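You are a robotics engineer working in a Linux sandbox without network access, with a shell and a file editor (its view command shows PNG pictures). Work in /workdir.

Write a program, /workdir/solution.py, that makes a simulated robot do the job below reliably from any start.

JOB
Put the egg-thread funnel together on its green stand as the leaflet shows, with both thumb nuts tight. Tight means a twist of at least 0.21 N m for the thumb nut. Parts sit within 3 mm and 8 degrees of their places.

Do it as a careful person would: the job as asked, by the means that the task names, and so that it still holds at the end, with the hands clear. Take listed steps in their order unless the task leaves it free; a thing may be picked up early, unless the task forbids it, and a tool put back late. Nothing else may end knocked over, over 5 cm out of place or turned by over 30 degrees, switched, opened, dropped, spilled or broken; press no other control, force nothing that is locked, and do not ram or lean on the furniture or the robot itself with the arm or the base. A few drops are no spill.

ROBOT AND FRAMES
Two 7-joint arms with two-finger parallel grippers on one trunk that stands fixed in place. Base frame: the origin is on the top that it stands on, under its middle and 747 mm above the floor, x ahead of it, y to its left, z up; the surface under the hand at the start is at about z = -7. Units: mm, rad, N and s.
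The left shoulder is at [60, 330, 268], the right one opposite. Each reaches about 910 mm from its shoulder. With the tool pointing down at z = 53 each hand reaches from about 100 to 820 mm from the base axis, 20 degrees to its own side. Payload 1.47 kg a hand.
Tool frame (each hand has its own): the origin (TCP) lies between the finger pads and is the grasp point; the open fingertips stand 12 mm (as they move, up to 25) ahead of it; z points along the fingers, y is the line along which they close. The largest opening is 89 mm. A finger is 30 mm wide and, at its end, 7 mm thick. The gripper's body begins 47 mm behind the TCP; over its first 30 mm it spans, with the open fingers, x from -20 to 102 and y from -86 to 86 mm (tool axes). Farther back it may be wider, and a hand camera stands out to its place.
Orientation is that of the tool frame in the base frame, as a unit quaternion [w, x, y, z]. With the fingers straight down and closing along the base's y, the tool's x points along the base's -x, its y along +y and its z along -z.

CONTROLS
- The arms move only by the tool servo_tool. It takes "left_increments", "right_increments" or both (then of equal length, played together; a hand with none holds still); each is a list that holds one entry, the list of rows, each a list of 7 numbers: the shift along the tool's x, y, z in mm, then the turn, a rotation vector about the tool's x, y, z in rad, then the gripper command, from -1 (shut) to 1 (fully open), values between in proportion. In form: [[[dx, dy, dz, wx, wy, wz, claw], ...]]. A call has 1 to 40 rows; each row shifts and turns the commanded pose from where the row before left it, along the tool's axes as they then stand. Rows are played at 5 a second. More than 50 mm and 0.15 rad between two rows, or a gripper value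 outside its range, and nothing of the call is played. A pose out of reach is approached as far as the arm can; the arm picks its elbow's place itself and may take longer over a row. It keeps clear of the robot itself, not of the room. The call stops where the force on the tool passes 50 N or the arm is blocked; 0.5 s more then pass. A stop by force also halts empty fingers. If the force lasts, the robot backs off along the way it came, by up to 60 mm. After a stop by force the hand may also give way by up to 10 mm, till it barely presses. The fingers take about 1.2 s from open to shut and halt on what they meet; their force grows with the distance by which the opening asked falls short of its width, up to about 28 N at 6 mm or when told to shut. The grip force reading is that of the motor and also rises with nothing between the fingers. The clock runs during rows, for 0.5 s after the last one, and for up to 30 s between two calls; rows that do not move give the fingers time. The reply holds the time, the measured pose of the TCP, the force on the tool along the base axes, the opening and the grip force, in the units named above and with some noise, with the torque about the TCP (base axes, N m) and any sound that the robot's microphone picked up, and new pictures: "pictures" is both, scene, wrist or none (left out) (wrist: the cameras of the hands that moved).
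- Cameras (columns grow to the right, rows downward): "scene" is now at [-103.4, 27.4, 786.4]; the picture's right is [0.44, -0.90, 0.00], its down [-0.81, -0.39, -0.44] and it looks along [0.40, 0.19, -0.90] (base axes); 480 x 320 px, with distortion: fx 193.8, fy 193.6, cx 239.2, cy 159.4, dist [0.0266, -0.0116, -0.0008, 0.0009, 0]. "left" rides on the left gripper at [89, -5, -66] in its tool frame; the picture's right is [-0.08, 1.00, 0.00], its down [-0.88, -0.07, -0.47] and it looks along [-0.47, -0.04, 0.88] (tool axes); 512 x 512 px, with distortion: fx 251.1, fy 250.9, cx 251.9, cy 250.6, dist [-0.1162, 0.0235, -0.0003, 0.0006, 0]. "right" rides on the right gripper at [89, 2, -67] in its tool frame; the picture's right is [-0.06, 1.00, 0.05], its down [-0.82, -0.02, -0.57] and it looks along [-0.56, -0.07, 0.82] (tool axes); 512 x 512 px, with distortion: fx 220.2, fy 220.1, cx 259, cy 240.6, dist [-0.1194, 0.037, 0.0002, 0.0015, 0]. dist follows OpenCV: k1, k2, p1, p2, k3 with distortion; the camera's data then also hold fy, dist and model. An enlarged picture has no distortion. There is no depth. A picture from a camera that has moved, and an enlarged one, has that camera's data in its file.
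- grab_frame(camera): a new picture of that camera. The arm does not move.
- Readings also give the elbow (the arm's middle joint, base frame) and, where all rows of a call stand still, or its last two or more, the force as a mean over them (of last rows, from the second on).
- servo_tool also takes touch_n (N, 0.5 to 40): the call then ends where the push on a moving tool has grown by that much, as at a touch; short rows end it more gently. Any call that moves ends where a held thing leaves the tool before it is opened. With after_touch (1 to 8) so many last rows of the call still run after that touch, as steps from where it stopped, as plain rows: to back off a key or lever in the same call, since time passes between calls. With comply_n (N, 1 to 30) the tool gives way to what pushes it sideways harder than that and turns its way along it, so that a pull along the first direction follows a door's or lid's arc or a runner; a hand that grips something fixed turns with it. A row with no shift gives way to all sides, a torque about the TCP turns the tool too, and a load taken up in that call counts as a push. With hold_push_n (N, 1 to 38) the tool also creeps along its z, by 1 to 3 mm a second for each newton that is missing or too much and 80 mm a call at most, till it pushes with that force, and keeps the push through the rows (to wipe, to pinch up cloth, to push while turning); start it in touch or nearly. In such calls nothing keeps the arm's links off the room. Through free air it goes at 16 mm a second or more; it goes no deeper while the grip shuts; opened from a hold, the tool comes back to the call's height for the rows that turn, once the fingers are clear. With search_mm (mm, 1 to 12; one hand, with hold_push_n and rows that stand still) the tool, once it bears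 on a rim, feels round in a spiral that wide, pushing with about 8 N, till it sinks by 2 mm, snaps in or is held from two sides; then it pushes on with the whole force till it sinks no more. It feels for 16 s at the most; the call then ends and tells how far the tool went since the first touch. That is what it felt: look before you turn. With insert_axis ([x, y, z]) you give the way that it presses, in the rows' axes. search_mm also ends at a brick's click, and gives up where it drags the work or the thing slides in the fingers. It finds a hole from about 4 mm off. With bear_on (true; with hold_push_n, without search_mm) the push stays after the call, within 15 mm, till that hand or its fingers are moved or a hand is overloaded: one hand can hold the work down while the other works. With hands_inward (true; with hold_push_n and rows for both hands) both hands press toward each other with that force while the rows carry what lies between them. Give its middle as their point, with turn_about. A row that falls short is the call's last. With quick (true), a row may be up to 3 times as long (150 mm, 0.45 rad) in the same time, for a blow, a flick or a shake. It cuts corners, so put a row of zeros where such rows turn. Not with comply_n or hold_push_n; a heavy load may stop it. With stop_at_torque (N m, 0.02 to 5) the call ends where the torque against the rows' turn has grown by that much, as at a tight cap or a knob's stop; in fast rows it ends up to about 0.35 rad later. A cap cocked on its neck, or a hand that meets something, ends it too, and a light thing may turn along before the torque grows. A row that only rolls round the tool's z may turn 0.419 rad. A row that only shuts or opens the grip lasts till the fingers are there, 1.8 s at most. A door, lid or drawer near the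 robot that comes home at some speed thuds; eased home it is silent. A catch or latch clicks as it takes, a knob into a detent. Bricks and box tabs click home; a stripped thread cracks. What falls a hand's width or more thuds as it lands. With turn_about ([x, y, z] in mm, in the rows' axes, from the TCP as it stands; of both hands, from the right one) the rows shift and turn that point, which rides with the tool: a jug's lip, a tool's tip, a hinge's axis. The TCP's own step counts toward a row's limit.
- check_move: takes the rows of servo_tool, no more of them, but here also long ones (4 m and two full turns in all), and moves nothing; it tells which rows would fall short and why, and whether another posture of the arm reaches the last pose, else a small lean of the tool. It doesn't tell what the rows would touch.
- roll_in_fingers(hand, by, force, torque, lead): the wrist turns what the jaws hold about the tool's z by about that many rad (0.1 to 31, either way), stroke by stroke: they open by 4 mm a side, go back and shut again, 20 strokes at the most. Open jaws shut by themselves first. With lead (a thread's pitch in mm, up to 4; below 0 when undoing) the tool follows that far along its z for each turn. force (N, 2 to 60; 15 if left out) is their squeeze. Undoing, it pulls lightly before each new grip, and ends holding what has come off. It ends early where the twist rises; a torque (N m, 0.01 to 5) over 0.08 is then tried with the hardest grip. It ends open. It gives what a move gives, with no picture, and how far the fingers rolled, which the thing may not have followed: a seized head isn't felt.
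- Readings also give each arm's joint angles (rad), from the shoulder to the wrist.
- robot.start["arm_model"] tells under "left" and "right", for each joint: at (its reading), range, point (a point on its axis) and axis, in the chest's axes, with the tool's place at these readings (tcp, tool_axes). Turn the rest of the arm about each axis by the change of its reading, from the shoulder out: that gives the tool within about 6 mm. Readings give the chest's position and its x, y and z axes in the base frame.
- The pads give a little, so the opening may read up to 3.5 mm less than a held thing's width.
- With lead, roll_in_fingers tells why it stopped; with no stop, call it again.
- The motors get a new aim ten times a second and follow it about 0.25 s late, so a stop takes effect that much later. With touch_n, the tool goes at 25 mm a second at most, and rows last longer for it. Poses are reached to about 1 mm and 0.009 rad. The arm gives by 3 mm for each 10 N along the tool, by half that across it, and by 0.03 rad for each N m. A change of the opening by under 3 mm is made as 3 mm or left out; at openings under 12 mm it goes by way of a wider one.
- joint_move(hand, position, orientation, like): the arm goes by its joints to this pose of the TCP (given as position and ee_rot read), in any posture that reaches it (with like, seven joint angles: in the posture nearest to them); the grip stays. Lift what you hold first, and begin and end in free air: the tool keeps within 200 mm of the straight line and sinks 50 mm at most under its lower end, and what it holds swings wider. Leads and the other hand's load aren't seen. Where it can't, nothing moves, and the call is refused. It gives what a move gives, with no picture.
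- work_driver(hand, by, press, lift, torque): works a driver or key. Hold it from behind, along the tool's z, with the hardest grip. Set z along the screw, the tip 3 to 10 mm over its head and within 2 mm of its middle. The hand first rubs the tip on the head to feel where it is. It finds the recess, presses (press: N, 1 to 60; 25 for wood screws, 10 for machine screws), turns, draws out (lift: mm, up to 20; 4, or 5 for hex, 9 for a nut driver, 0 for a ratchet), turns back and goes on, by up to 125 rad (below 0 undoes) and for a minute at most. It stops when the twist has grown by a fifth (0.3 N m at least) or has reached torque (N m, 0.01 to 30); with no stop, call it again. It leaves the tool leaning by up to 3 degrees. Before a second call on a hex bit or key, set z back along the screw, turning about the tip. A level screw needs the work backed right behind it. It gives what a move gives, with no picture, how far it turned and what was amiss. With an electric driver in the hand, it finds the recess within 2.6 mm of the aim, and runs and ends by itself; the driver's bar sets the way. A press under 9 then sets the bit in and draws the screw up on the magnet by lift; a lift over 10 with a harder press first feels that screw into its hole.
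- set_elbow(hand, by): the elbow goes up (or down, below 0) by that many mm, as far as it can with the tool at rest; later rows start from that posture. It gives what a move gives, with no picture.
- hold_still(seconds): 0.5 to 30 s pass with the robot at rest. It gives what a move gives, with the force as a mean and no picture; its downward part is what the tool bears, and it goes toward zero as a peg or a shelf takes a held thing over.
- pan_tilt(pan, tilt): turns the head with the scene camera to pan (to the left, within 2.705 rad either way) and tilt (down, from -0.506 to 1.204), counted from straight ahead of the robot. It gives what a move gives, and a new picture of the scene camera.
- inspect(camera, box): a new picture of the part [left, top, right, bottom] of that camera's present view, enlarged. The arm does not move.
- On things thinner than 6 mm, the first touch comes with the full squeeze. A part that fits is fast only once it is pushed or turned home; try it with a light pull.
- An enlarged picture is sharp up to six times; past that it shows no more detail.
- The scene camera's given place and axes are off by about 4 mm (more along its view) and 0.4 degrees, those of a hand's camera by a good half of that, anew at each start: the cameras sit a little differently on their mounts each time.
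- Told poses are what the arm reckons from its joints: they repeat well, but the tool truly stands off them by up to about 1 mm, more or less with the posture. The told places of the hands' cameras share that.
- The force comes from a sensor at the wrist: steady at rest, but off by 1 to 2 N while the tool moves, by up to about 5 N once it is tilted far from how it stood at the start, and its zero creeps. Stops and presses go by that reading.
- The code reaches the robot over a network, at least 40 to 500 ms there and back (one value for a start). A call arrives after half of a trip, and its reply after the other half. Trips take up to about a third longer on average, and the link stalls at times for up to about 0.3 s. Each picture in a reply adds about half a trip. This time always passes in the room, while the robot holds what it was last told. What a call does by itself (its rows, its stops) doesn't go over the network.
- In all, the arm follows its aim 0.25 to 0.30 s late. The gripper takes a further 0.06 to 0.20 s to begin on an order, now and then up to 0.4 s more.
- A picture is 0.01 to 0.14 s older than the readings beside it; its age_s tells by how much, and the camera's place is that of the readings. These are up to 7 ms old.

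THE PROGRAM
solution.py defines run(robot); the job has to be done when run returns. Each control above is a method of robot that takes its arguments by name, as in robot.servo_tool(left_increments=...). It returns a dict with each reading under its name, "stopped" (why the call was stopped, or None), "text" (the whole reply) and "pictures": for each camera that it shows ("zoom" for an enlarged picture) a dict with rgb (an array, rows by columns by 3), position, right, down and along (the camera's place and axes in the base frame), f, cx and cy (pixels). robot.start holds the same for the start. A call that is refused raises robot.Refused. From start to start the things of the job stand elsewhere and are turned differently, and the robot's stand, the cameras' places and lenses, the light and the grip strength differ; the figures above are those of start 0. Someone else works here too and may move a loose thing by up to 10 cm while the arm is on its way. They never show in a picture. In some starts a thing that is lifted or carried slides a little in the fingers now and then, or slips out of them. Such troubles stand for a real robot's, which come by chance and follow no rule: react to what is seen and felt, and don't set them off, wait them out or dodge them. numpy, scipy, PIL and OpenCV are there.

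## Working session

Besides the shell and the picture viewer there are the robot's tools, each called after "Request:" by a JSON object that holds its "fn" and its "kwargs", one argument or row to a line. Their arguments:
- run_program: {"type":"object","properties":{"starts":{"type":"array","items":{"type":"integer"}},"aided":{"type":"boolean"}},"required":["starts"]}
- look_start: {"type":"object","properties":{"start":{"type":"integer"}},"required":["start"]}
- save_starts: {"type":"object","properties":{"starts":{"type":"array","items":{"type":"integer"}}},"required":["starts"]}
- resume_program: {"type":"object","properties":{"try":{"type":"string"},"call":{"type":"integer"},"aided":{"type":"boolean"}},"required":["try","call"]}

Start 0 reads:
clock: 0.0
left_position: [395.3, 504.1, 275.4]
left_ee_rot: [0.0, 0.0, 1.0, 0.0]
left_ft_force: [0.0, 0.0, 0.0]
left_wrist_torque: [0.0, 0.0, 0.0]
left_grip_width: 88.8
left_finger_force: 0.1
left_joint angles: [-1.161, -0.412, 0.583, 2.236, 0.234, 1.264, 2.452]
left_elbow: [56.1, 247.9, 554.1]
right_position: [463.3, 5.5, 272.6]
right_ee_rot: [0.001, 0.0, 1.0, 0.0]
right_ft_force: [0.0, 0.0, 0.0]
right_wrist_torque: [0.0, 0.0, 0.0]
right_grip_width: 88.8
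right_finger_force: 0.0
right_joint angles: [0.517, 0.162, 0.194, 1.717, -0.033, 1.264, -2.424]
right_elbow: [140.0, -273.0, 548.9]
chest position: [-0.0, 0.1, 268.3]
chest axes: [[1.0, 0.0003, 0.0], [-0.0003, 1.0, 0.0], [0.0, 0.0, 1.0]]
head pan, tilt: [0.452, 1.112]
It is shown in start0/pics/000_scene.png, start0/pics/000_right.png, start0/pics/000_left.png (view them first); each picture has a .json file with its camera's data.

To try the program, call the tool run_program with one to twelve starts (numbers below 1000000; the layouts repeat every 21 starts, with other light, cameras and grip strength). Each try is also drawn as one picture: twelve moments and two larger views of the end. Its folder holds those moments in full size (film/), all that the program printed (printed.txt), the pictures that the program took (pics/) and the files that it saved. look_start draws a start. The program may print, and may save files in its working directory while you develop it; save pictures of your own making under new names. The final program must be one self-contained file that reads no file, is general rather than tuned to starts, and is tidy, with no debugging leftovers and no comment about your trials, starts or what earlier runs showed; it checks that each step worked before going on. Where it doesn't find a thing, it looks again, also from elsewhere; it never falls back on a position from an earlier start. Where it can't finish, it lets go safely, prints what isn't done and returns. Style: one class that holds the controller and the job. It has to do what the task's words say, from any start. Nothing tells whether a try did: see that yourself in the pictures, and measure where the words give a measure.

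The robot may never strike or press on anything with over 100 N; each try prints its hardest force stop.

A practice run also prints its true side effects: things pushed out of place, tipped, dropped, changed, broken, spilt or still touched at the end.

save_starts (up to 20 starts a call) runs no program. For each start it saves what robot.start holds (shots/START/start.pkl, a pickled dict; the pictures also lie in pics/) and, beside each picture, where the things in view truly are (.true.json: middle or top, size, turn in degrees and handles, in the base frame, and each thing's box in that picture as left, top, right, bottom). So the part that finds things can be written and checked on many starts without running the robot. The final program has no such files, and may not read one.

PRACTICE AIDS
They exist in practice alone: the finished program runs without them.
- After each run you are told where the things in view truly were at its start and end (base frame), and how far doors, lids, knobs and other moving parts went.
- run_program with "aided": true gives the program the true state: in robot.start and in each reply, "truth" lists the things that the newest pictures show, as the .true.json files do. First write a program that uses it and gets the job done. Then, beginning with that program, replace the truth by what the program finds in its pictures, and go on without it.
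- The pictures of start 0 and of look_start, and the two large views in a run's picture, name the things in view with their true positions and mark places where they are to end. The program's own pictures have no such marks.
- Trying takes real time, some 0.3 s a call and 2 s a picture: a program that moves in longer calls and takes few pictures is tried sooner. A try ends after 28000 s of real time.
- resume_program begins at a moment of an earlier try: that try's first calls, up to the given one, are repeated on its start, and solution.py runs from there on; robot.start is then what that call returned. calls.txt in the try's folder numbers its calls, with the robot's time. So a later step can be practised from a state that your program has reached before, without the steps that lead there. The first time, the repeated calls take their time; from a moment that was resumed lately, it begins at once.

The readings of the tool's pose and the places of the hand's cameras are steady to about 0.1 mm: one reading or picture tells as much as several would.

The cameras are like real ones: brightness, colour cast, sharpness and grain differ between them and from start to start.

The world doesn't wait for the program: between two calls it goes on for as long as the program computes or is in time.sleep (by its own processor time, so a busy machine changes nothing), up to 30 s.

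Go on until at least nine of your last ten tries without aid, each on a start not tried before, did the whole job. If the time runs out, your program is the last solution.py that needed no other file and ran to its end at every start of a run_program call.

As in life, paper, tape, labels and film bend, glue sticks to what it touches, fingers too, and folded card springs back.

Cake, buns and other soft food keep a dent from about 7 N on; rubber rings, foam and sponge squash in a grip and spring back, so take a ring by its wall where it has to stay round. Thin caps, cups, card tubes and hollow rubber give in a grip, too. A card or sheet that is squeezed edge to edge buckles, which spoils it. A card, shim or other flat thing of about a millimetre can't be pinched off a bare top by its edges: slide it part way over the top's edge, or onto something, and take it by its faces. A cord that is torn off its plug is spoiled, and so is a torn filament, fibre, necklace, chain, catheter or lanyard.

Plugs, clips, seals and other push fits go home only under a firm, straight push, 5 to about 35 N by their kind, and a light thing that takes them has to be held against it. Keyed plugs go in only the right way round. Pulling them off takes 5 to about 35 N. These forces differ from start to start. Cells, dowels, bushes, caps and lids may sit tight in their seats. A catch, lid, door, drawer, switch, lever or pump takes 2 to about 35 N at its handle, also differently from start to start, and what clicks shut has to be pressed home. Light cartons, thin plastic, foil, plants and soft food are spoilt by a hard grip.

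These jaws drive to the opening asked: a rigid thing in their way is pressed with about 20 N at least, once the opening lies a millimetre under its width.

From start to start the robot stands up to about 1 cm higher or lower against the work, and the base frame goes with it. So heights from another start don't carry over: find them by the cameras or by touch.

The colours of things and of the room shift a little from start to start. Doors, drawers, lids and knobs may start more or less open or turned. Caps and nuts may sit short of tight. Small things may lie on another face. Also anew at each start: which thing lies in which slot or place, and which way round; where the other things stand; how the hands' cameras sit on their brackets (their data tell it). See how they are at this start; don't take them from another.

```bash
cd /workdir; ls -laR . | head -50; cat start0/pics/*.json; nproc; free -g; python3 -c "import cv2, scipy, numpy; print(cv2.__version__, scipy.__version__, numpy.__version__)"
```

```text
.:
total 16
drwxr-xr-x  4 agent agent 4096 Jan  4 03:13 .
drwxr-xr-x 22 root  root  4096 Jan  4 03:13 ..
drwxr-xr-x  2 agent agent 4096 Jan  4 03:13 pics
drwxr-xr-x  3 agent agent 4096 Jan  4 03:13 start0

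./pics:
total 8
drwxr-xr-x 2 agent agent 4096 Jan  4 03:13 .
drwxr-xr-x 4 agent agent 4096 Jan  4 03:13 ..

./start0:
total 12
drwxr-xr-x 3 agent agent 4096 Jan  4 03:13 .
drwxr-xr-x 4 agent agent 4096 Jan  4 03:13 ..
drwxr-xr-x 2 agent agent 4096 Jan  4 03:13 pics

./start0/pics:
total 932
drwxr-xr-x 2 agent agent   4096 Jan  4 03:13 .
drwxr-xr-x 3 agent agent   4096 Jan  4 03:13 ..
-rw-r--r-- 1 agent agent    276 Jan  1  1970 000_left.json
-rw-r--r-- 1 agent agent 310273 Jan  1  1970 000_left.png
-rw-r--r-- 1 agent agent    272 Jan  1  1970 000_right.json
-rw-r--r-- 1 agent agent 364555 Jan  1  1970 000_right.png
-rw-r--r-- 1 agent agent    274 Jan  1  1970 000_scene.json
-rw-r--r-- 1 agent agent 250661 Jan  1  1970 000_scene.png
{"position": [306.6, 497.4, 341.3], "right": [0.0805, 0.9967, -0.0034], "down": [0.8798, -0.0695, 0.4704], "along": [0.4686, -0.0408, -0.8825], "f": 251.1, "cx": 251.9, "cy": 250.6, "fy": 250.9, "dist": [-0.1162, 0.0235, -0.0003, 0.0006, 0], "model": "radial", "age_s": 0.021}{"position": [375.0, 7.2, 340.0], "right": [0.0568, 0.9974, -0.0451], "down": [0.8226, -0.0212, 0.5683], "along": [0.5658, -0.0693, -0.8216], "f": 220.2, "cx": 259.0, "cy": 240.6, "fy": 220.1, "dist": [-0.1194, 0.037, 0.0002, 0.0015, 0], "model": "radial", "age_s": 0.035}{"position": [-103.4, 27.4, 786.4], "right": [0.4365, -0.8997, 0.0], "down": [-0.8063, -0.3912, -0.4438], "along": [0.3993, 0.1937, -0.8961], "f": 193.8, "cx": 239.2, "cy": 159.4, "fy": 193.6, "dist": [0.0266, -0.0116, -0.0008, 0.0009, 0], "model": "radial", "age_s": 0.016}2
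               total        used        free      shared  buff/cache   available
Mem:               3           0           3           0           0           3
Swap:              0           0           0
4.12.0 1.16.1 2.3.5
```

View /workdir/start0/pics/000_scene.png

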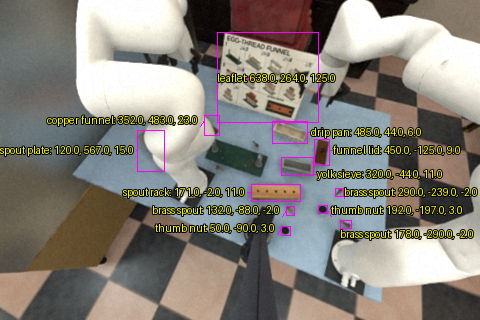

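View /workdir/start0/pics/000_right.png

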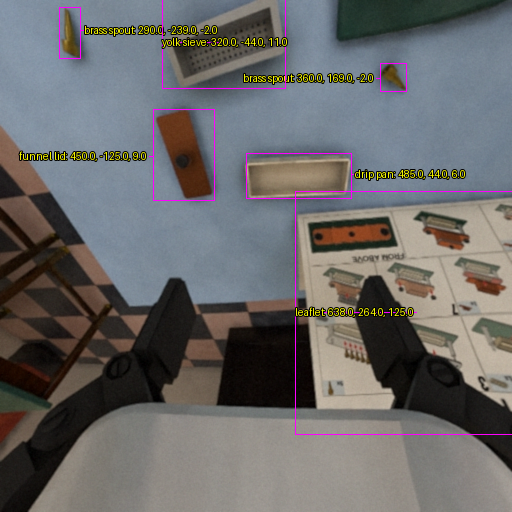

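View /workdir/start0/pics/000_left.png

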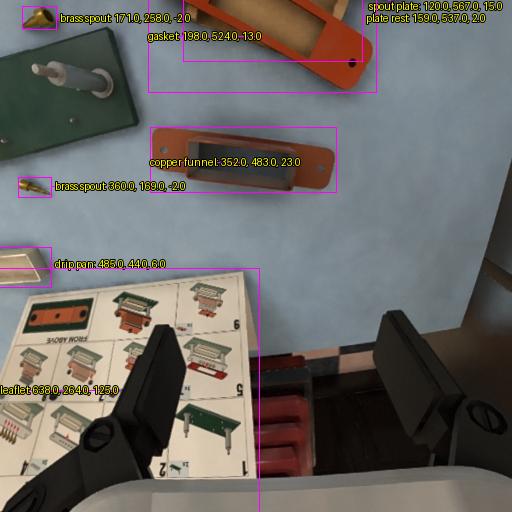

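Request:
{"fn": "save_starts", "kwargs": {
  "starts": [0,1,2,3,4,5,6,7,8,9,10,11,12,13,14,15,16,17,18,19]
}}

```text
shots/0: start.pkl, pics/000_scene.true.json, pics/000_right.true.json, pics/000_left.true.json
shots/1: start.pkl, pics/000_scene.true.json, pics/000_right.true.json, pics/000_left.true.json
shots/2: start.pkl, pics/000_scene.true.json, pics/000_right.true.json, pics/000_left.true.json
shots/3: start.pkl, pics/000_scene.true.json, pics/000_right.true.json, pics/000_left.true.json
shots/4: start.pkl, pics/000_scene.true.json, pics/000_right.true.json, pics/000_left.true.json
shots/5: start.pkl, pics/000_scene.true.json, pics/000_right.true.json, pics/000_left.true.json
shots/6: start.pkl, pics/000_scene.true.json, pics/000_right.true.json, pics/000_left.true.json
shots/7: start.pkl, pics/000_scene.true.json, pics/000_right.true.json, pics/000_left.true.json
shots/8: start.pkl, pics/000_scene.true.json, pics/000_right.true.json, pics/000_left.true.json
shots/9: start.pkl, pics/000_scene.true.json, pics/000_right.true.json, pics/000_left.true.json
shots/10: start.pkl, pics/000_scene.true.json, pics/000_right.true.json, pics/000_left.true.json
shots/11: start.pkl, pics/000_scene.true.json, pics/000_right.true.json, pics/000_left.true.json
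shots/12: start.pkl, pics/000_scene.true.json, pics/000_right.true.json, pics/000_left.true.json
shots/13: start.pkl, pics/000_scene.true.json, pics/000_right.true.json, pics/000_left.true.json
shots/14: start.pkl, pics/000_scene.true.json, pics/000_right.true.json, pics/000_left.true.json
shots/15: start.pkl, pics/000_scene.true.json, pics/000_right.true.json, pics/000_left.true.json
shots/16: start.pkl, pics/000_scene.true.json, pics/000_right.true.json, pics/000_left.true.json
shots/17: start.pkl, pics/000_scene.true.json, pics/000_right.true.json, pics/000_left.true.json
shots/18: start.pkl, pics/000_scene.true.json, pics/000_right.true.json, pics/000_left.true.json
shots/19: start.pkl, pics/000_scene.true.json, pics/000_right.true.json, pics/000_left.true.json
```

Request:
{"fn": "look_start", "kwargs": {
  "start": 1
}}

```text
clock: 0.0
left_position: [449.7, 213.7, 275.3]
left_ee_rot: [0.0, -0.001, 1.0, 0.0]
left_ft_force: [0.0, 0.0, 0.0]
left_wrist_torque: [0.0, 0.0, 0.0]
left_grip_width: 88.8
left_finger_force: 0.1
left_joint angles: [1.632, -0.627, -1.073, 2.121, -0.552, 1.386, -2.375]
left_elbow: [114.8, 477.8, 520.2]
right_position: [549.6, -330.2, 274.9]
right_ee_rot: [0.0, 0.0, 1.0, 0.0]
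right_ft_force: [0.0, 0.0, 0.0]
right_wrist_torque: [0.0, 0.0, 0.0]
right_grip_width: 88.8
right_finger_force: 0.1
right_joint angles: [-1.272, 0.853, 1.775, 1.796, -0.831, 1.573, -2.541]
right_elbow: [172.0, -519.0, 468.9]
chest position: [0.0, 0.0, 268.0]
chest axes: [[1.0, 0.0, 0.0], [0.0, 1.0, 0.0], [0.0, 0.0, 1.0]]
head pan, tilt: [0.183, 1.066]
pictures: runs/002_start1/pics/000_scene.png, runs/002_start1/pics/000_right.png, runs/002_start1/pics/000_left.png
```

```bash
cd /workdir; ls shots/0 shots/0/pics; cat shots/0/pics/000_scene.true.json; echo; cat shots/0/pics/000_left.true.json; echo;  cat shots/0/pics/000_right.true.json; python3 -c "
import pickle
d=pickle.load(open('shots/0/start.pkl','rb'))
for k,v in d.items():
    if k=='pictures':
        for c,p in v.items(): print(c,{a:(b if a!='rgb' else b.shape) for a,b in p.items()})
    else: print(k,':',v)
"
```

```text
shots/0:
pics
start.pkl

shots/0/pics:
000_left.json
000_left.png
000_left.true.json
000_right.json
000_right.png
000_right.true.json
000_scene.json
000_scene.png
000_scene.true.json
{"time_s": 0.0, "things": [{"name": "drip pan", "centre": [485.0, 44.0, 6.0], "size": [150.0, 54.0, 26.0], "yaw": 91.0, "tilt": 0, "foot_top_z": [-7.0, 19.0], "box": [272, 121, 307, 143]}, {"name": "spout plate", "centre": [120.0, 567.0, 15.0], "size": [244.0, 56.0, 8.0], "yaw": 67.0, "tilt": 0, "foot_top_z": [11.0, 19.0], "box": [137, 130, 164, 171]}, {"name": "gasket", "centre": [198.0, 524.0, 13.0], "size": [244.0, 56.0, 4.0], "yaw": 60.0, "tilt": 0, "foot_top_z": [11.0, 15.0]}, {"name": "copper funnel", "centre": [352.0, 483.0, 23.0], "size": [244.0, 56.0, 60.0], "yaw": -101.0, "tilt": 0, "foot_top_z": [-7.0, 53.0], "box": [204, 115, 219, 135]}, {"name": "brass spout", "centre": [178.0, -290.0, -2.0], "size":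 [16.0, 16.0, 41.0], "yaw": -12.0, "tilt": 79, "foot_top_z": [-15.0, 12.0], "box": [340, 220, 351, 228]}, {"name": "brass spout", "centre": [360.0, 169.0, -2.0], "size": [16.0, 16.0, 41.0], "yaw": -36.0, "tilt": 79, "foot_top_z": [-15.0, 12.0]}, {"name": "brass spout", "centre": [171.0, 258.0, -2.0], "size": [16.0, 16.0, 41.0], "yaw": -179.0, "tilt": 79, "foot_top_z": [-15.0, 12.0]}, {"name": "brass spout", "centre": [132.0, -88.0, -2.0], "size": [16.0, 16.0, 41.0], "yaw": 157.0, "tilt": 79, "foot_top_z": [-15.0, 12.0], "box": [286, 206, 294, 215]}, {"name": "brass spout", "centre": [290.0, -239.0, -2.0], "size": [16.0, 16.0, 41.0], "yaw": 72.0, "tilt": 79, "foot_top_z": [-15.0, 12.0], "box": [335, 188, 343, 196]}, {"name": "yolk sieve", "centre": [320.0, -44.0, 11.0], "size": [130.0, 50.0, 36.0], "yaw": 102.0, "tilt": 0, "foot_top_z": [-7.0, 29.0], "box": [281, 157, 313, 175]}, {"name": "funnel lid", "centre": [450.0, -125.0, 9.0], "size": [130.0, 50.0, 32.0], "yaw": 7.0, "tilt": 0, "foot_top_z": [-7.0, 25.0], "box": [314, 139, 329, 165]}, {"name": "thumb nut", "centre": [192.0, -197.0, 3.0], "size": [30.0, 30.0, 20.0], "yaw": 90.0, "tilt": 0, "foot_top_z": [-7.0, 13.0], "box": [318, 205, 327, 213]}, {"name": "thumb nut", "centre": [50.0, -90.0, 3.0], "size": [30.0, 30.0, 20.0], "yaw": -33.0, "tilt": 0, "foot_top_z": [-7.0, 13.0], "box": [281, 226, 290, 235]}, {"name": "leaflet", "centre": [638.0, 264.0, 125.0], "size": [420.0, 193.0, 265.0], "yaw": -86.0, "tilt": 0, "foot_top_z": [-7.0, 258.0], "box": [217, 32, 318, 122]}, {"name": "plate rest", "centre": [159.0, 537.0, 2.0], "size": [162.0, 140.0, 18.0], "yaw": -112.0, "tilt": 0, "foot_top_z": [-7.0, 11.0]}, {"name": "spout rack", "centre": [171.0, -2.0, 11.0], "size": [192.0, 52.0, 36.0], "yaw": -65.0, "tilt": 0, "foot_top_z":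 [-7.0, 29.0], "box": [251, 184, 300, 201]}]}
{"time_s": 0.0, "things": [{"name": "drip pan", "centre": [485.0, 44.0, 6.0], "size": [150.0, 54.0, 26.0], "yaw": 91.0, "tilt": 0, "foot_top_z": [-7.0, 19.0], "box": [-19, 247, 51, 287]}, {"name": "spout plate", "centre": [120.0, 567.0, 15.0], "size": [244.0, 56.0, 8.0], "yaw": 67.0, "tilt": 0, "foot_top_z": [11.0, 19.0], "box": [369, -18, 412, -5]}, {"name": "gasket", "centre": [198.0, 524.0, 13.0], "size": [244.0, 56.0, 4.0], "yaw": 60.0, "tilt": 0, "foot_top_z": [11.0, 15.0], "box": [148, -19, 376, 92]}, {"name": "copper funnel", "centre": [352.0, 483.0, 23.0], "size": [244.0, 56.0, 60.0], "yaw": -101.0, "tilt": 0, "foot_top_z": [-7.0, 53.0], "box": [150, 127, 336, 192]}, {"name": "brass spout", "centre": [178.0, -290.0, -2.0], "size": [16.0, 16.0, 41.0], "yaw": -12.0, "tilt": 79, "foot_top_z": [-15.0, 12.0]}, {"name": "brass spout", "centre": [360.0, 169.0, -2.0], "size": [16.0, 16.0, 41.0], "yaw": -36.0, "tilt": 79, "foot_top_z": [-15.0, 12.0], "box": [18, 177, 51, 197]}, {"name": "brass spout", "centre": [171.0, 258.0, -2.0], "size": [16.0, 16.0, 41.0], "yaw": -179.0, "tilt": 79, "foot_top_z": [-15.0, 12.0], "box": [22, 6, 56, 29]}, {"name": "brass spout", "centre": [132.0, -88.0, -2.0], "size": [16.0, 16.0, 41.0], "yaw": 157.0, "tilt": 79, "foot_top_z": [-15.0, 12.0]}, {"name": "brass spout", "centre": [290.0, -239.0, -2.0], "size": [16.0, 16.0, 41.0], "yaw": 72.0, "tilt": 79, "foot_top_z": [-15.0, 12.0]}, {"name": "yolk sieve", "centre": [320.0, -44.0, 11.0], "size": [130.0, 50.0, 36.0], "yaw": 102.0, "tilt": 0, "foot_top_z": [-7.0, 29.0]}, {"name": "funnel lid", "centre": [450.0, -125.0, 9.0], "size": [130.0, 50.0, 32.0], "yaw": 7.0, "tilt": 0, "foot_top_z": [-7.0, 25.0]}, {"name": "thumb nut", "centre": [192.0, -197.0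, 3.0], "size": [30.0, 30.0, 20.0], "yaw": 90.0, "tilt": 0, "foot_top_z": [-7.0, 13.0]}, {"name": "thumb nut", "centre": [50.0, -90.0, 3.0], "size": [30.0, 30.0, 20.0], "yaw": -33.0, "tilt": 0, "foot_top_z": [-7.0, 13.0]}, {"name": "leaflet", "centre": [638.0, 264.0, 125.0], "size": [420.0, 193.0, 265.0], "yaw": -86.0, "tilt": 0, "foot_top_z": [-7.0, 258.0], "box": [-19, 268, 259, 518]}, {"name": "plate rest", "centre": [159.0, 537.0, 2.0], "size": [162.0, 140.0, 18.0], "yaw": -112.0, "tilt": 0, "foot_top_z": [-7.0, 11.0], "box": [183, -20, 362, 61]}, {"name": "spout rack", "centre": [171.0, -2.0, 11.0], "size": [192.0, 52.0, 36.0], "yaw": -65.0, "tilt": 0, "foot_top_z": [-7.0, 29.0]}]}
{"time_s": 0.0, "things": [{"name": "drip pan", "centre": [485.0, 44.0, 6.0], "size": [150.0, 54.0, 26.0], "yaw": 91.0, "tilt": 0, "foot_top_z": [-7.0, 19.0], "box": [246, 153, 351, 198]}, {"name": "spout plate", "centre": [120.0, 567.0, 15.0], "size": [244.0, 56.0, 8.0], "yaw": 67.0, "tilt": 0, "foot_top_z": [11.0, 19.0]}, {"name": "gasket", "centre": [198.0, 524.0, 13.0], "size": [244.0, 56.0, 4.0], "yaw": 60.0, "tilt": 0, "foot_top_z": [11.0, 15.0]}, {"name": "copper funnel", "centre": [352.0, 483.0, 23.0], "size": [244.0, 56.0, 60.0], "yaw": -101.0, "tilt": 0, "foot_top_z": [-7.0, 53.0]}, {"name": "brass spout", "centre": [178.0, -290.0, -2.0], "size": [16.0, 16.0, 41.0], "yaw": -12.0, "tilt": 79, "foot_top_z": [-15.0, 12.0]}, {"name": "brass spout", "centre": [360.0, 169.0, -2.0], "size": [16.0, 16.0, 41.0], "yaw": -36.0, "tilt": 79, "foot_top_z": [-15.0, 12.0], "box": [380, 63, 406, 91]}, {"name": "brass spout", "centre": [171.0, 258.0, -2.0], "size": [16.0, 16.0, 41.0], "yaw": -179.0, "tilt": 79, "foot_top_z": [-15.0, 12.0]}, {"name": "brass spout", "centre": [132.0, -88.0, -2.0],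 "size": [16.0, 16.0, 41.0], "yaw": 157.0, "tilt": 79, "foot_top_z": [-15.0, 12.0]}, {"name": "brass spout", "centre": [290.0, -239.0, -2.0], "size": [16.0, 16.0, 41.0], "yaw": 72.0, "tilt": 79, "foot_top_z": [-15.0, 12.0], "box": [59, 7, 80, 58]}, {"name": "yolk sieve", "centre": [320.0, -44.0, 11.0], "size": [130.0, 50.0, 36.0], "yaw": 102.0, "tilt": 0, "foot_top_z": [-7.0, 29.0], "box": [162, -6, 285, 88]}, {"name": "funnel lid", "centre": [450.0, -125.0, 9.0], "size": [130.0, 50.0, 32.0], "yaw": 7.0, "tilt": 0, "foot_top_z": [-7.0, 25.0], "box": [153, 109, 214, 200]}, {"name": "thumb nut", "centre": [192.0, -197.0, 3.0], "size": [30.0, 30.0, 20.0], "yaw": 90.0, "tilt": 0, "foot_top_z": [-7.0, 13.0]}, {"name": "thumb nut", "centre": [50.0, -90.0, 3.0], "size": [30.0, 30.0, 20.0], "yaw": -33.0, "tilt": 0, "foot_top_z": [-7.0, 13.0]}, {"name": "leaflet", "centre": [638.0, 264.0, 125.0], "size": [420.0, 193.0, 265.0], "yaw": -86.0, "tilt": 0, "foot_top_z": [-7.0, 258.0], "box": [295, 191, 546, 434]}, {"name": "plate rest", "centre": [159.0, 537.0, 2.0], "size": [162.0, 140.0, 18.0], "yaw": -112.0, "tilt": 0, "foot_top_z": [-7.0, 11.0]}, {"name": "spout rack", "centre": [171.0, -2.0, 11.0], "size": [192.0, 52.0, 36.0], "yaw": -65.0, "tilt": 0, "foot_top_z": [-7.0, 29.0]}]}stopped : None
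text : clock: 0.0
left_position: [395.3, 504.1, 275.4]
left_ee_rot: [0.0, 0.0, 1.0, 0.0]
left_ft_force: [0.0, 0.0, 0.0]
left_wrist_torque: [0.0, 0.0, 0.0]
left_grip_width: 88.8
left_finger_force: 0.1
left_joint angles: [-1.161, -0.412, 0.583, 2.236, 0.234, 1.264, 2.452]
left_elbow: [56.1, 247.9, 554.1]
right_position: [463.3, 5.5, 272.6]
right_ee_rot: [0.001, 0.0, 1.0, 0.0]
right_ft_force: [0.0, 0.0, 0.0]
right_wrist_torque: [0.0, 0.0, 0.0]
right_grip_width: 88.8
right_finger_force: 0.0
right_joint angles: [0.517, 0.162, 0.194, 1.717, -0.033, 1.264, -2.424]
right_elbow: [140.0, -273.0, 548.9]
chest position: [-0.0, 0.1, 268.3]
chest axes: [[1.0, 0.0003, 0.0], [-0.0003, 1.0, 0.0], [0.0, 0.0, 1.0]]
head pan, tilt: [0.452, 1.112]
clock : 0.0
left_position : [395.3, 504.1, 275.4]
left_ee_rot : [0.0, 0.0, 1.0, 0.0]
left_ft_force : [0.0, 0.0, 0.0]
left_wrist_torque : [0.0, 0.0, 0.0]
left_grip_width : 88.8
left_finger_force : 0.1
left_joint angles : [-1.161, -0.412, 0.583, 2.236, 0.234, 1.264, 2.452]
left_elbow : [56.1, 247.9, 554.1]
right_position : [463.3, 5.5, 272.6]
right_ee_rot : [0.001, 0.0, 1.0, 0.0]
right_ft_force : [0.0, 0.0, 0.0]
right_wrist_torque : [0.0, 0.0, 0.0]
right_grip_width : 88.8
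right_finger_force : 0.0
right_joint angles : [0.517, 0.162, 0.194, 1.717, -0.033, 1.264, -2.424]
right_elbow : [140.0, -273.0, 548.9]
chest position : [-0.0, 0.1, 268.3]
chest axes : [[1.0, 0.0003, 0.0], [-0.0003, 1.0, 0.0], [0.0, 0.0, 1.0]]
head pan, tilt : [0.452, 1.112]
scene {'position': array([-103.4,   27.4,  786.4]), 'right': array([ 0.4365, -0.8997,  0.    ]), 'down': array([-0.8063, -0.3912, -0.4438]), 'along': array([ 0.3993,  0.1937, -0.8961]), 'f': 193.8, 'cx': 239.2, 'cy': 159.4, 'fy': 193.6, 'dist': array([ 0.0266, -0.0116, -0.0008,  0.0009,  0.    ]), 'model': 'radial', 'age_s': 0.016, 'rgb': (320, 480, 3)}
right {'position': array([375. ,   7.2, 340. ]), 'right': array([ 0.0568,  0.9974, -0.0451]), 'down': array([ 0.8226, -0.0212,  0.5683]), 'along': array([ 0.5658, -0.0693, -0.8216]), 'f': 220.2, 'cx': 259.0, 'cy': 240.6, 'fy': 220.1, 'dist': array([-0.1194,  0.037 ,  0.0002,  0.0015,  0.    ]), 'model': 'radial', 'age_s': 0.035, 'rgb': (512, 512, 3)}
left {'position': array([306.6, 497.4, 341.3]), 'right': array([ 0.0805,  0.9967, -0.0034]), 'down': array([ 0.8798, -0.0695,  0.4704]), 'along': array([ 0.4686, -0.0408, -0.8825]), 'f': 251.1, 'cx': 251.9, 'cy': 250.6, 'fy': 250.9, 'dist': array([-0.1162,  0.0235, -0.0003,  0.0006,  0.    ]), 'model': 'radial', 'age_s': 0.021, 'rgb': (512, 512, 3)}
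arm_model : {'left': {'at': [-1.16064, -0.41172, 0.58277, 2.23594, 0.23353, 1.26414, 2.45306], 'range': [[-3.05433, 3.05433], [-2.02458, 2.05949], [-3.05433, 3.05433], [-0.05236, 3.15905], [-3.05433, 3.05433], [-1.65806, 3.10669], [-3.05433, 3.05433]], 'point': [[60.0, 330.0, 0.0], [60.0, 330.0, 0.0], [13.2, 222.5, 268.5], [55.7, 247.8, 286.1], [336.7, 456.0, 254.3], [336.7, 456.0, 254.3], [395.4, 504.2, 157.3]], 'axis': [[0.0, 0.0, -1.0], [-0.917, 0.3988, 0.0], [0.1596, 0.367, -0.9164], [-0.5645, 0.7955, 0.2203], [-0.7357, -0.6059, 0.3026], [-0.6358, 0.7719, -0.0003], [0.0004, 0.0007, 1.0]], 'slides': [False, False, False, False, False, False, False], 'tcp': [395.3, 504.1, 7.5], 'tool_axes': [[-1.0, -0.0004, 0.0004], [-0.0004, 1.0, -0.0007], [-0.0004, -0.0007, -1.0]]}, 'right': {'at': [0.51697, 0.16232, 0.19321, 1.7181, -0.03403, 1.26327, -2.42426], 'range': [[-3.05433, 3.05433], [-2.02458, 2.05949], [-3.05433, 3.05433], [-0.05236, 3.15905], [-3.05433, 3.05433], [-1.65806, 3.10669], [-3.05433, 3.05433]], 'point': [[60.0, -330.0, 0.0], [60.0, -330.0, 0.0], [101.2, -306.6, 289.2], [140.4, -272.7, 280.9], [405.7, -44.5, 251.4], [405.7, -44.5, 251.4], [463.1, 5.4, 154.5]], 'axis': [[0.0, 0.0, 1.0], [-0.4943, 0.8693, 0.0], [0.1405, 0.0799, 0.9869], [-0.6497, 0.7595, 0.031], [0.7183, 0.6269, -0.3017], [-0.6578, 0.7532, -0.0013], [0.0017, -0.0003, -1.0]], 'slides': [False, False, False, False, False, False, False], 'tcp': [463.4, 5.4, 4.7], 'tool_axes': [[-1.0, -0.0005, -0.0017], [-0.0005, 1.0, -0.0003], [0.0017, -0.0003, -1.0]]}}
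```

View /workdir/runs/002_start1/pics/000_scene.png

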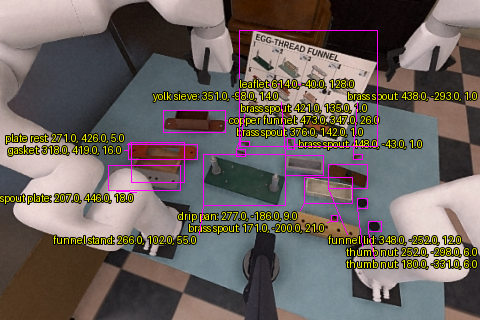

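```bash
cd /workdir; cat > solution.py <<'E'
def run(robot):
    r=robot.inspect(camera="scene", box=[235,25,385,150])
    print(r['text']); print({k:(v if k!='rgb' else v.shape) for k,v in r['pictures']['zoom'].items()})
    for b in ([235,30,310,90],[295,35,380,105],[235,75,310,135],[295,85,380,150],[200,145,290,210],[100,100,230,200],[280,140,390,260]):
        r=robot.inspect(camera="scene", box=b)
        print(r['pictures']['zoom']['rgb'].shape, r['clock'] if 'clock' in r else None)
    print([a for a in dir(robot) if not a.startswith('_')])
E
python3 - <<'E'
import json,glob
for s in range(20):
    d=json.load(open(f'/workdir/shots/{s}/pics/000_scene.true.json'))
    print('==',s)
    for t in d['things']:
        print('  ',t['name'],t['centre'],t['size'] if s==1 else '',t['yaw'],t['tilt'],t['foot_top_z'],{k:v for k,v in t.items() if k not in ('name','centre','size','yaw','tilt','foot_top_z','box')} or '')
    if s>3: break
E
```

```text
== 0
   drip pan [485.0, 44.0, 6.0]  91.0 0 [-7.0, 19.0] 
   spout plate [120.0, 567.0, 15.0]  67.0 0 [11.0, 19.0] 
   gasket [198.0, 524.0, 13.0]  60.0 0 [11.0, 15.0] 
   copper funnel [352.0, 483.0, 23.0]  -101.0 0 [-7.0, 53.0] 
   brass spout [178.0, -290.0, -2.0]  -12.0 79 [-15.0, 12.0] 
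   brass spout [360.0, 169.0, -2.0]  -36.0 79 [-15.0, 12.0] 
   brass spout [171.0, 258.0, -2.0]  -179.0 79 [-15.0, 12.0] 
   brass spout [132.0, -88.0, -2.0]  157.0 79 [-15.0, 12.0] 
   brass spout [290.0, -239.0, -2.0]  72.0 79 [-15.0, 12.0] 
   yolk sieve [320.0, -44.0, 11.0]  102.0 0 [-7.0, 29.0] 
   funnel lid [450.0, -125.0, 9.0]  7.0 0 [-7.0, 25.0] 
   thumb nut [192.0, -197.0, 3.0]  90.0 0 [-7.0, 13.0] 
   thumb nut [50.0, -90.0, 3.0]  -33.0 0 [-7.0, 13.0] 
   leaflet [638.0, 264.0, 125.0]  -86.0 0 [-7.0, 258.0] 
   plate rest [159.0, 537.0, 2.0]  -112.0 0 [-7.0, 11.0] 
   spout rack [171.0, -2.0, 11.0]  -65.0 0 [-7.0, 29.0] 
== 1
   drip pan [277.0, -186.0, 9.0] [150.0, 54.0, 26.0] -91.0 0 [-4.0, 22.0] 
   spout plate [207.0, 446.0, 18.0] [244.0, 56.0, 8.0] 91.0 0 [14.0, 22.0] 
   gasket [318.0, 419.0, 16.0] [244.0, 56.0, 4.0] 98.0 0 [14.0, 18.0] 
   copper funnel [473.0, 347.0, 26.0] [244.0, 56.0, 60.0] -82.0 0 [-4.0, 56.0] 
   brass spout [376.0, 142.0, 1.0] [16.0, 16.0, 41.0] -24.0 79 [-12.0, 15.0] 
   brass spout [448.0, -43.0, 1.0] [16.0, 16.0, 41.0] 125.0 79 [-12.0, 15.0] 
   brass spout [421.0, 135.0, 1.0] [16.0, 16.0, 41.0] -20.0 79 [-12.0, 15.0] 
   brass spout [438.0, -293.0, 1.0] [16.0, 16.0, 41.0] -135.0 79 [-12.0, 15.0] 
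   brass spout [171.0, -200.0, 21.0] [16.0, 16.0, 41.0] 96.0 10 [0.0, 43.0] 
   yolk sieve [351.0, -98.0, 14.0] [130.0, 50.0, 36.0] -89.0 0 [-4.0, 32.0] 
   funnel lid [348.0, -252.0, 12.0] [130.0, 50.0, 32.0] -103.0 0 [-4.0, 28.0] 
   thumb nut [252.0, -298.0, 6.0] [30.0, 30.0, 20.0] -120.0 0 [-4.0, 16.0] 
   thumb nut [180.0, -331.0, 6.0] [30.0, 30.0, 20.0] -28.0 0 [-4.0, 16.0] 
   funnel stand [266.0, 102.0, 55.0] [270.0, 110.0, 118.0] -98.0 0 [-4.0, 114.0] 
   leaflet [614.0, -40.0, 128.0] [420.0, 193.0, 265.0] -103.0 0 [-4.0, 261.0] 
   plate rest [271.0, 426.0, 5.0] [162.0, 140.0, 18.0] -96.0 0 [-4.0, 14.0] 
== 2
   drip pan [423.0, 29.0, 10.0]  101.0 0 [-3.0, 23.0] 
   spout plate [237.0, 509.0, 19.0]  64.0 0 [15.0, 23.0] 
   gasket [339.0, 480.0, 17.0]  78.0 0 [15.0, 19.0] 
   copper funnel [487.0, 457.0, 27.0]  -64.0 0 [-3.0, 57.0] 
   brass spout [514.0, 261.0, 2.0]  1.0 79 [-11.0, 16.0] 
   brass spout [403.0, 152.0, 2.0]  -170.0 79 [-11.0, 16.0] 
   brass spout [186.0, -246.0, 2.0]  169.0 79 [-11.0, 16.0] 
   brass spout [115.0, -174.0, 2.0]  85.0 79 [-11.0, 16.0] 
   brass spout [482.0, -64.0, 2.0]  119.0 79 [-11.0, 16.0] 
   yolk sieve [448.0, -221.0, 15.0]  -142.0 0 [-3.0, 33.0] 
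   funnel lid [346.0, -45.0, 13.0]  79.0 0 [-3.0, 29.0] 
   thumb nut [221.0, -259.0, 7.0]  -122.0 0 [-3.0, 17.0] 
   thumb nut [142.0, 92.0, 7.0]  168.0 0 [-3.0, 17.0] 
   funnel stand [304.0, 198.0, 56.0]  -96.0 0 [-3.0, 115.0] 
   spout rack [213.0, -107.0, 15.0]  -45.0 0 [-3.0, 33.0] 
   plate rest [300.0, 489.0, 6.0]  -105.0 0 [-3.0, 15.0] 
== 3
   drip pan [406.0, 161.0, 8.0]  73.0 0 [-5.0, 21.0] 
   spout plate [271.0, 557.0, 17.0]  59.0 0 [13.0, 21.0] 
   gasket [342.0, 500.0, 15.0]  -124.0 0 [13.0, 17.0] 
   copper funnel [485.0, 381.0, 25.0]  -98.0 0 [-5.0, 55.0] 
   brass spout [386.0, -83.0, 1.0]  176.0 79 [-13.0, 14.0] 
   brass spout [329.0, -103.0, 1.0]  -42.0 79 [-13.0, 14.0] 
   brass spout [335.0, -167.0, 1.0]  27.0 79 [-13.0, 14.0] 
   brass spout [65.0, -151.0, 1.0]  -75.0 79 [-13.0, 14.0] 
   brass spout [451.0, 88.0, 1.0]  7.0 79 [-13.0, 14.0] 
   yolk sieve [280.0, -56.0, 13.0]  74.0 0 [-5.0, 31.0] 
   funnel lid [107.0, 96.0, 11.0]  -104.0 0 [-5.0, 27.0] 
   thumb nut [95.0, -250.0, 5.0]  -79.0 0 [-5.0, 15.0] 
   thumb nut [203.0, -257.0, 5.0]  -49.0 0 [-5.0, 15.0] 
   leaflet [624.0, 140.0, 128.0]  -98.0 0 [-5.0, 260.0] 
   funnel stand [282.0, 198.0, 54.0]  -103.0 0 [-5.0, 113.0] 
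   spout rack [186.0, -79.0, 13.0]  -107.0 0 [-5.0, 31.0] 
== 4
   drip pan [445.0, -166.0, 11.0]  18.0 0 [-2.0, 24.0] 
   spout plate [188.0, 524.0, 20.0]  83.0 0 [16.0, 24.0] 
   gasket [282.0, 527.0, 18.0]  95.0 0 [16.0, 20.0] 
   copper funnel [495.0, 442.0, 28.0]  -118.0 0 [-2.0, 58.0] 
   brass spout [198.0, 345.0, 3.0]  29.0 79 [-10.0, 16.0] 
   brass spout [273.0, -267.0, 3.0]  -102.0 79 [-10.0, 16.0] 
   brass spout [410.0, 213.0, 3.0]  -80.0 78 [-9.0, 15.0] 
   brass spout [64.0, -172.0, 3.0]  -98.0 79 [-10.0, 16.0] 
   brass spout [122.0, -216.0, 3.0]  97.0 79 [-10.0, 16.0] 
   yolk sieve [434.0, 52.0, 16.0]  -109.0 0 [-2.0, 34.0] 
   funnel lid [312.0, -65.0, 14.0]  -85.0 0 [-2.0, 30.0] 
   thumb nut [169.0, -44.0, 8.0]  -155.0 0 [-2.0, 18.0] 
   thumb nut [334.0, -221.0, 8.0]  -131.0 0 [-2.0, 18.0] 
   funnel stand [298.0, 200.0, 57.0]  -96.0 0 [-2.0, 116.0] 
   leaflet [686.0, 236.0, 130.0]  -102.0 0 [-2.0, 263.0] 
   spout rack [233.0, -60.0, 16.0]  -96.0 0 [-2.0, 34.0] 
```

Request:
{"fn": "run_program", "kwargs": {
  "starts": [1],
  "aided": true
}}

```text
start 1: the program ran to its end; ended at 1 s after 8 calls; force stops 0; side effects: none; picture: runs/003_start1/film.png
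truly, at the start (base frame, mm): drip pan middle [277.0, -186.0, 9.0], turned -91.0 degrees; spout plate middle [207.0, 446.0, 18.0], turned 91.0 degrees; gasket middle [318.0, 419.0, 16.0], turned 98.0 degrees; copper funnel middle [473.0, 347.0, 26.0], turned -82.0 degrees; brass spout middle [376.0, 142.0, 1.0], turned -24.0 degrees; brass spout middle [448.0, -43.0, 1.0], turned 125.0 degrees; brass spout middle [421.0, 135.0, 1.0], turned -20.0 degrees; brass spout middle [438.0, -293.0, 1.0], turned -135.0 degrees; brass spout middle [171.0, -200.0, 21.0], turned 96.0 degrees; yolk sieve middle [351.0, -98.0, 14.0], turned -89.0 degrees; funnel lid middle [348.0, -252.0, 12.0], turned -103.0 degrees; thumb nut middle [252.0, -298.0, 6.0], turned -120.0 degrees; thumb nut middle [180.0, -331.0, 6.0], turned -28.0 degrees; funnel stand middle [266.0, 102.0, 55.0], turned -98.0 degrees; leaflet middle [614.0, -40.0, 128.0], turned -103.0 degrees; plate rest middle [271.0, 426.0, 5.0], turned -96.0 degrees
truly, at the end (base frame, mm): drip pan middle [277.0, -186.0, 9.0], turned -91.0 degrees; spout plate middle [207.0, 446.0, 18.0], turned 91.0 degrees; gasket middle [318.0, 419.0, 16.0], turned 98.0 degrees; copper funnel middle [473.0, 347.0, 26.0], turned -82.0 degrees; brass spout middle [376.0, 142.0, 1.0], turned -24.0 degrees; brass spout middle [448.0, -43.0, 1.0], turned 125.0 degrees; brass spout middle [421.0, 135.0, 1.0], turned -20.0 degrees; brass spout middle [438.0, -293.0, 1.0], turned -135.0 degrees; brass spout middle [171.0, -200.0, 21.0], turned 96.0 degrees; yolk sieve middle [351.0, -98.0, 14.0], turned -89.0 degrees; funnel lid middle [348.0, -252.0, 12.0], turned -103.0 degrees; thumb nut middle [252.0, -298.0, 6.0], turned -120.0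 degrees; thumb nut middle [180.0, -331.0, 6.0], turned -28.0 degrees; funnel stand middle [266.0, 102.0, 55.0], turned -98.0 degrees; leaflet middle [614.0, -40.0, 128.0], turned -103.0 degrees; plate rest middle [271.0, 426.0, 5.0], turned -96.0 degrees
2.58 times; it has an f, cx and cy of its own
{'position': array([-95.2,  12.1, 789.2]), 'right': array([ 0.1825, -0.9832,  0.    ]), 'down': array([-0.8608, -0.1598, -0.4832]), 'along': array([ 0.4751,  0.0882, -0.8755]), 'f': 633.0, 'cx': 86.6, 'cy': 354.9, 'age_s': 0.03, 'rgb': (320, 480, 3)}
(320, 480, 3) None
(320, 480, 3) None
(320, 480, 3) None
(320, 480, 3) None
(320, 480, 3) None
(320, 480, 3) None
(320, 480, 3) None
['Refused', 'start']
```

```bash
cd /workdir; ls -R runs/003_start1; cat runs/003_start1/calls.txt; cat runs/003_start1/printed.txt | head -30
```

```text
runs/003_start1:
calls.txt
film
film.png
pics
printed.txt
solution.py

runs/003_start1/film:
00_0s.png
01_0s.png
02_0s.png
03_0s.png
04_0s.png
05_0s.png
06_1s.png
07_1s.png
08_1s.png
09_1s.png
10_1s.png
11_1s.png

runs/003_start1/pics:
000_left.json
000_left.png
000_right.json
000_right.png
000_scene.json
000_scene.png
001_zoom.json
001_zoom.png
002_zoom.json
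002_zoom.png
003_zoom.json
003_zoom.png
004_zoom.json
004_zoom.png
005_zoom.json
005_zoom.png
006_zoom.json
006_zoom.png
007_zoom.json
007_zoom.png
008_zoom.json
008_zoom.png
1 0.1 s inspect
2 0.2 s inspect
3 0.3 s inspect
4 0.4 s inspect
5 0.5 s inspect
6 0.6 s inspect
7 0.8 s inspect
8 0.9 s inspect
2.58 times; it has an f, cx and cy of its own
{'position': array([-95.2,  12.1, 789.2]), 'right': array([ 0.1825, -0.9832,  0.    ]), 'down': array([-0.8608, -0.1598, -0.4832]), 'along': array([ 0.4751,  0.0882, -0.8755]), 'f': 633.0, 'cx': 86.6, 'cy': 354.9, 'age_s': 0.03, 'rgb': (320, 480, 3)}
(320, 480, 3) None
(320, 480, 3) None
(320, 480, 3) None
(320, 480, 3) None
(320, 480, 3) None
(320, 480, 3) None
(320, 480, 3) None
['Refused', 'start']
```

```bash
cd /workdir; cat > mont.py <<'E'
import sys, cv2, numpy as np
# usage: mont.py out cols scale files...
out, cols, sc = sys.argv[1], int(sys.argv[2]), float(sys.argv[3])
ims=[cv2.imread(f) for f in sys.argv[4:]]
ims=[cv2.resize(i,None,fx=sc,fy=sc,interpolation=cv2.INTER_CUBIC if sc>1 else cv2.INTER_AREA) for i in ims]
h=max(i.shape[0] for i in ims); w=max(i.shape[1] for i in ims)
rows=(len(ims)+cols-1)//cols
M=np.zeros((rows*h,cols*w,3),np.uint8)
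for k,i in enumerate(ims):
    M[(k//cols)*h:(k//cols)*h+i.shape[0],(k%cols)*w:(k%cols)*w+i.shape[1]]=i
cv2.imwrite(out,M)
E
python3 mont.py /tmp/a.png 2 1.6 runs/003_start1/pics/00[2-5]_zoom.png; python3 mont.py /tmp/b.png 2 1.6 runs/003_start1/pics/00[1678]_zoom.png
```

```text
(no output)
```

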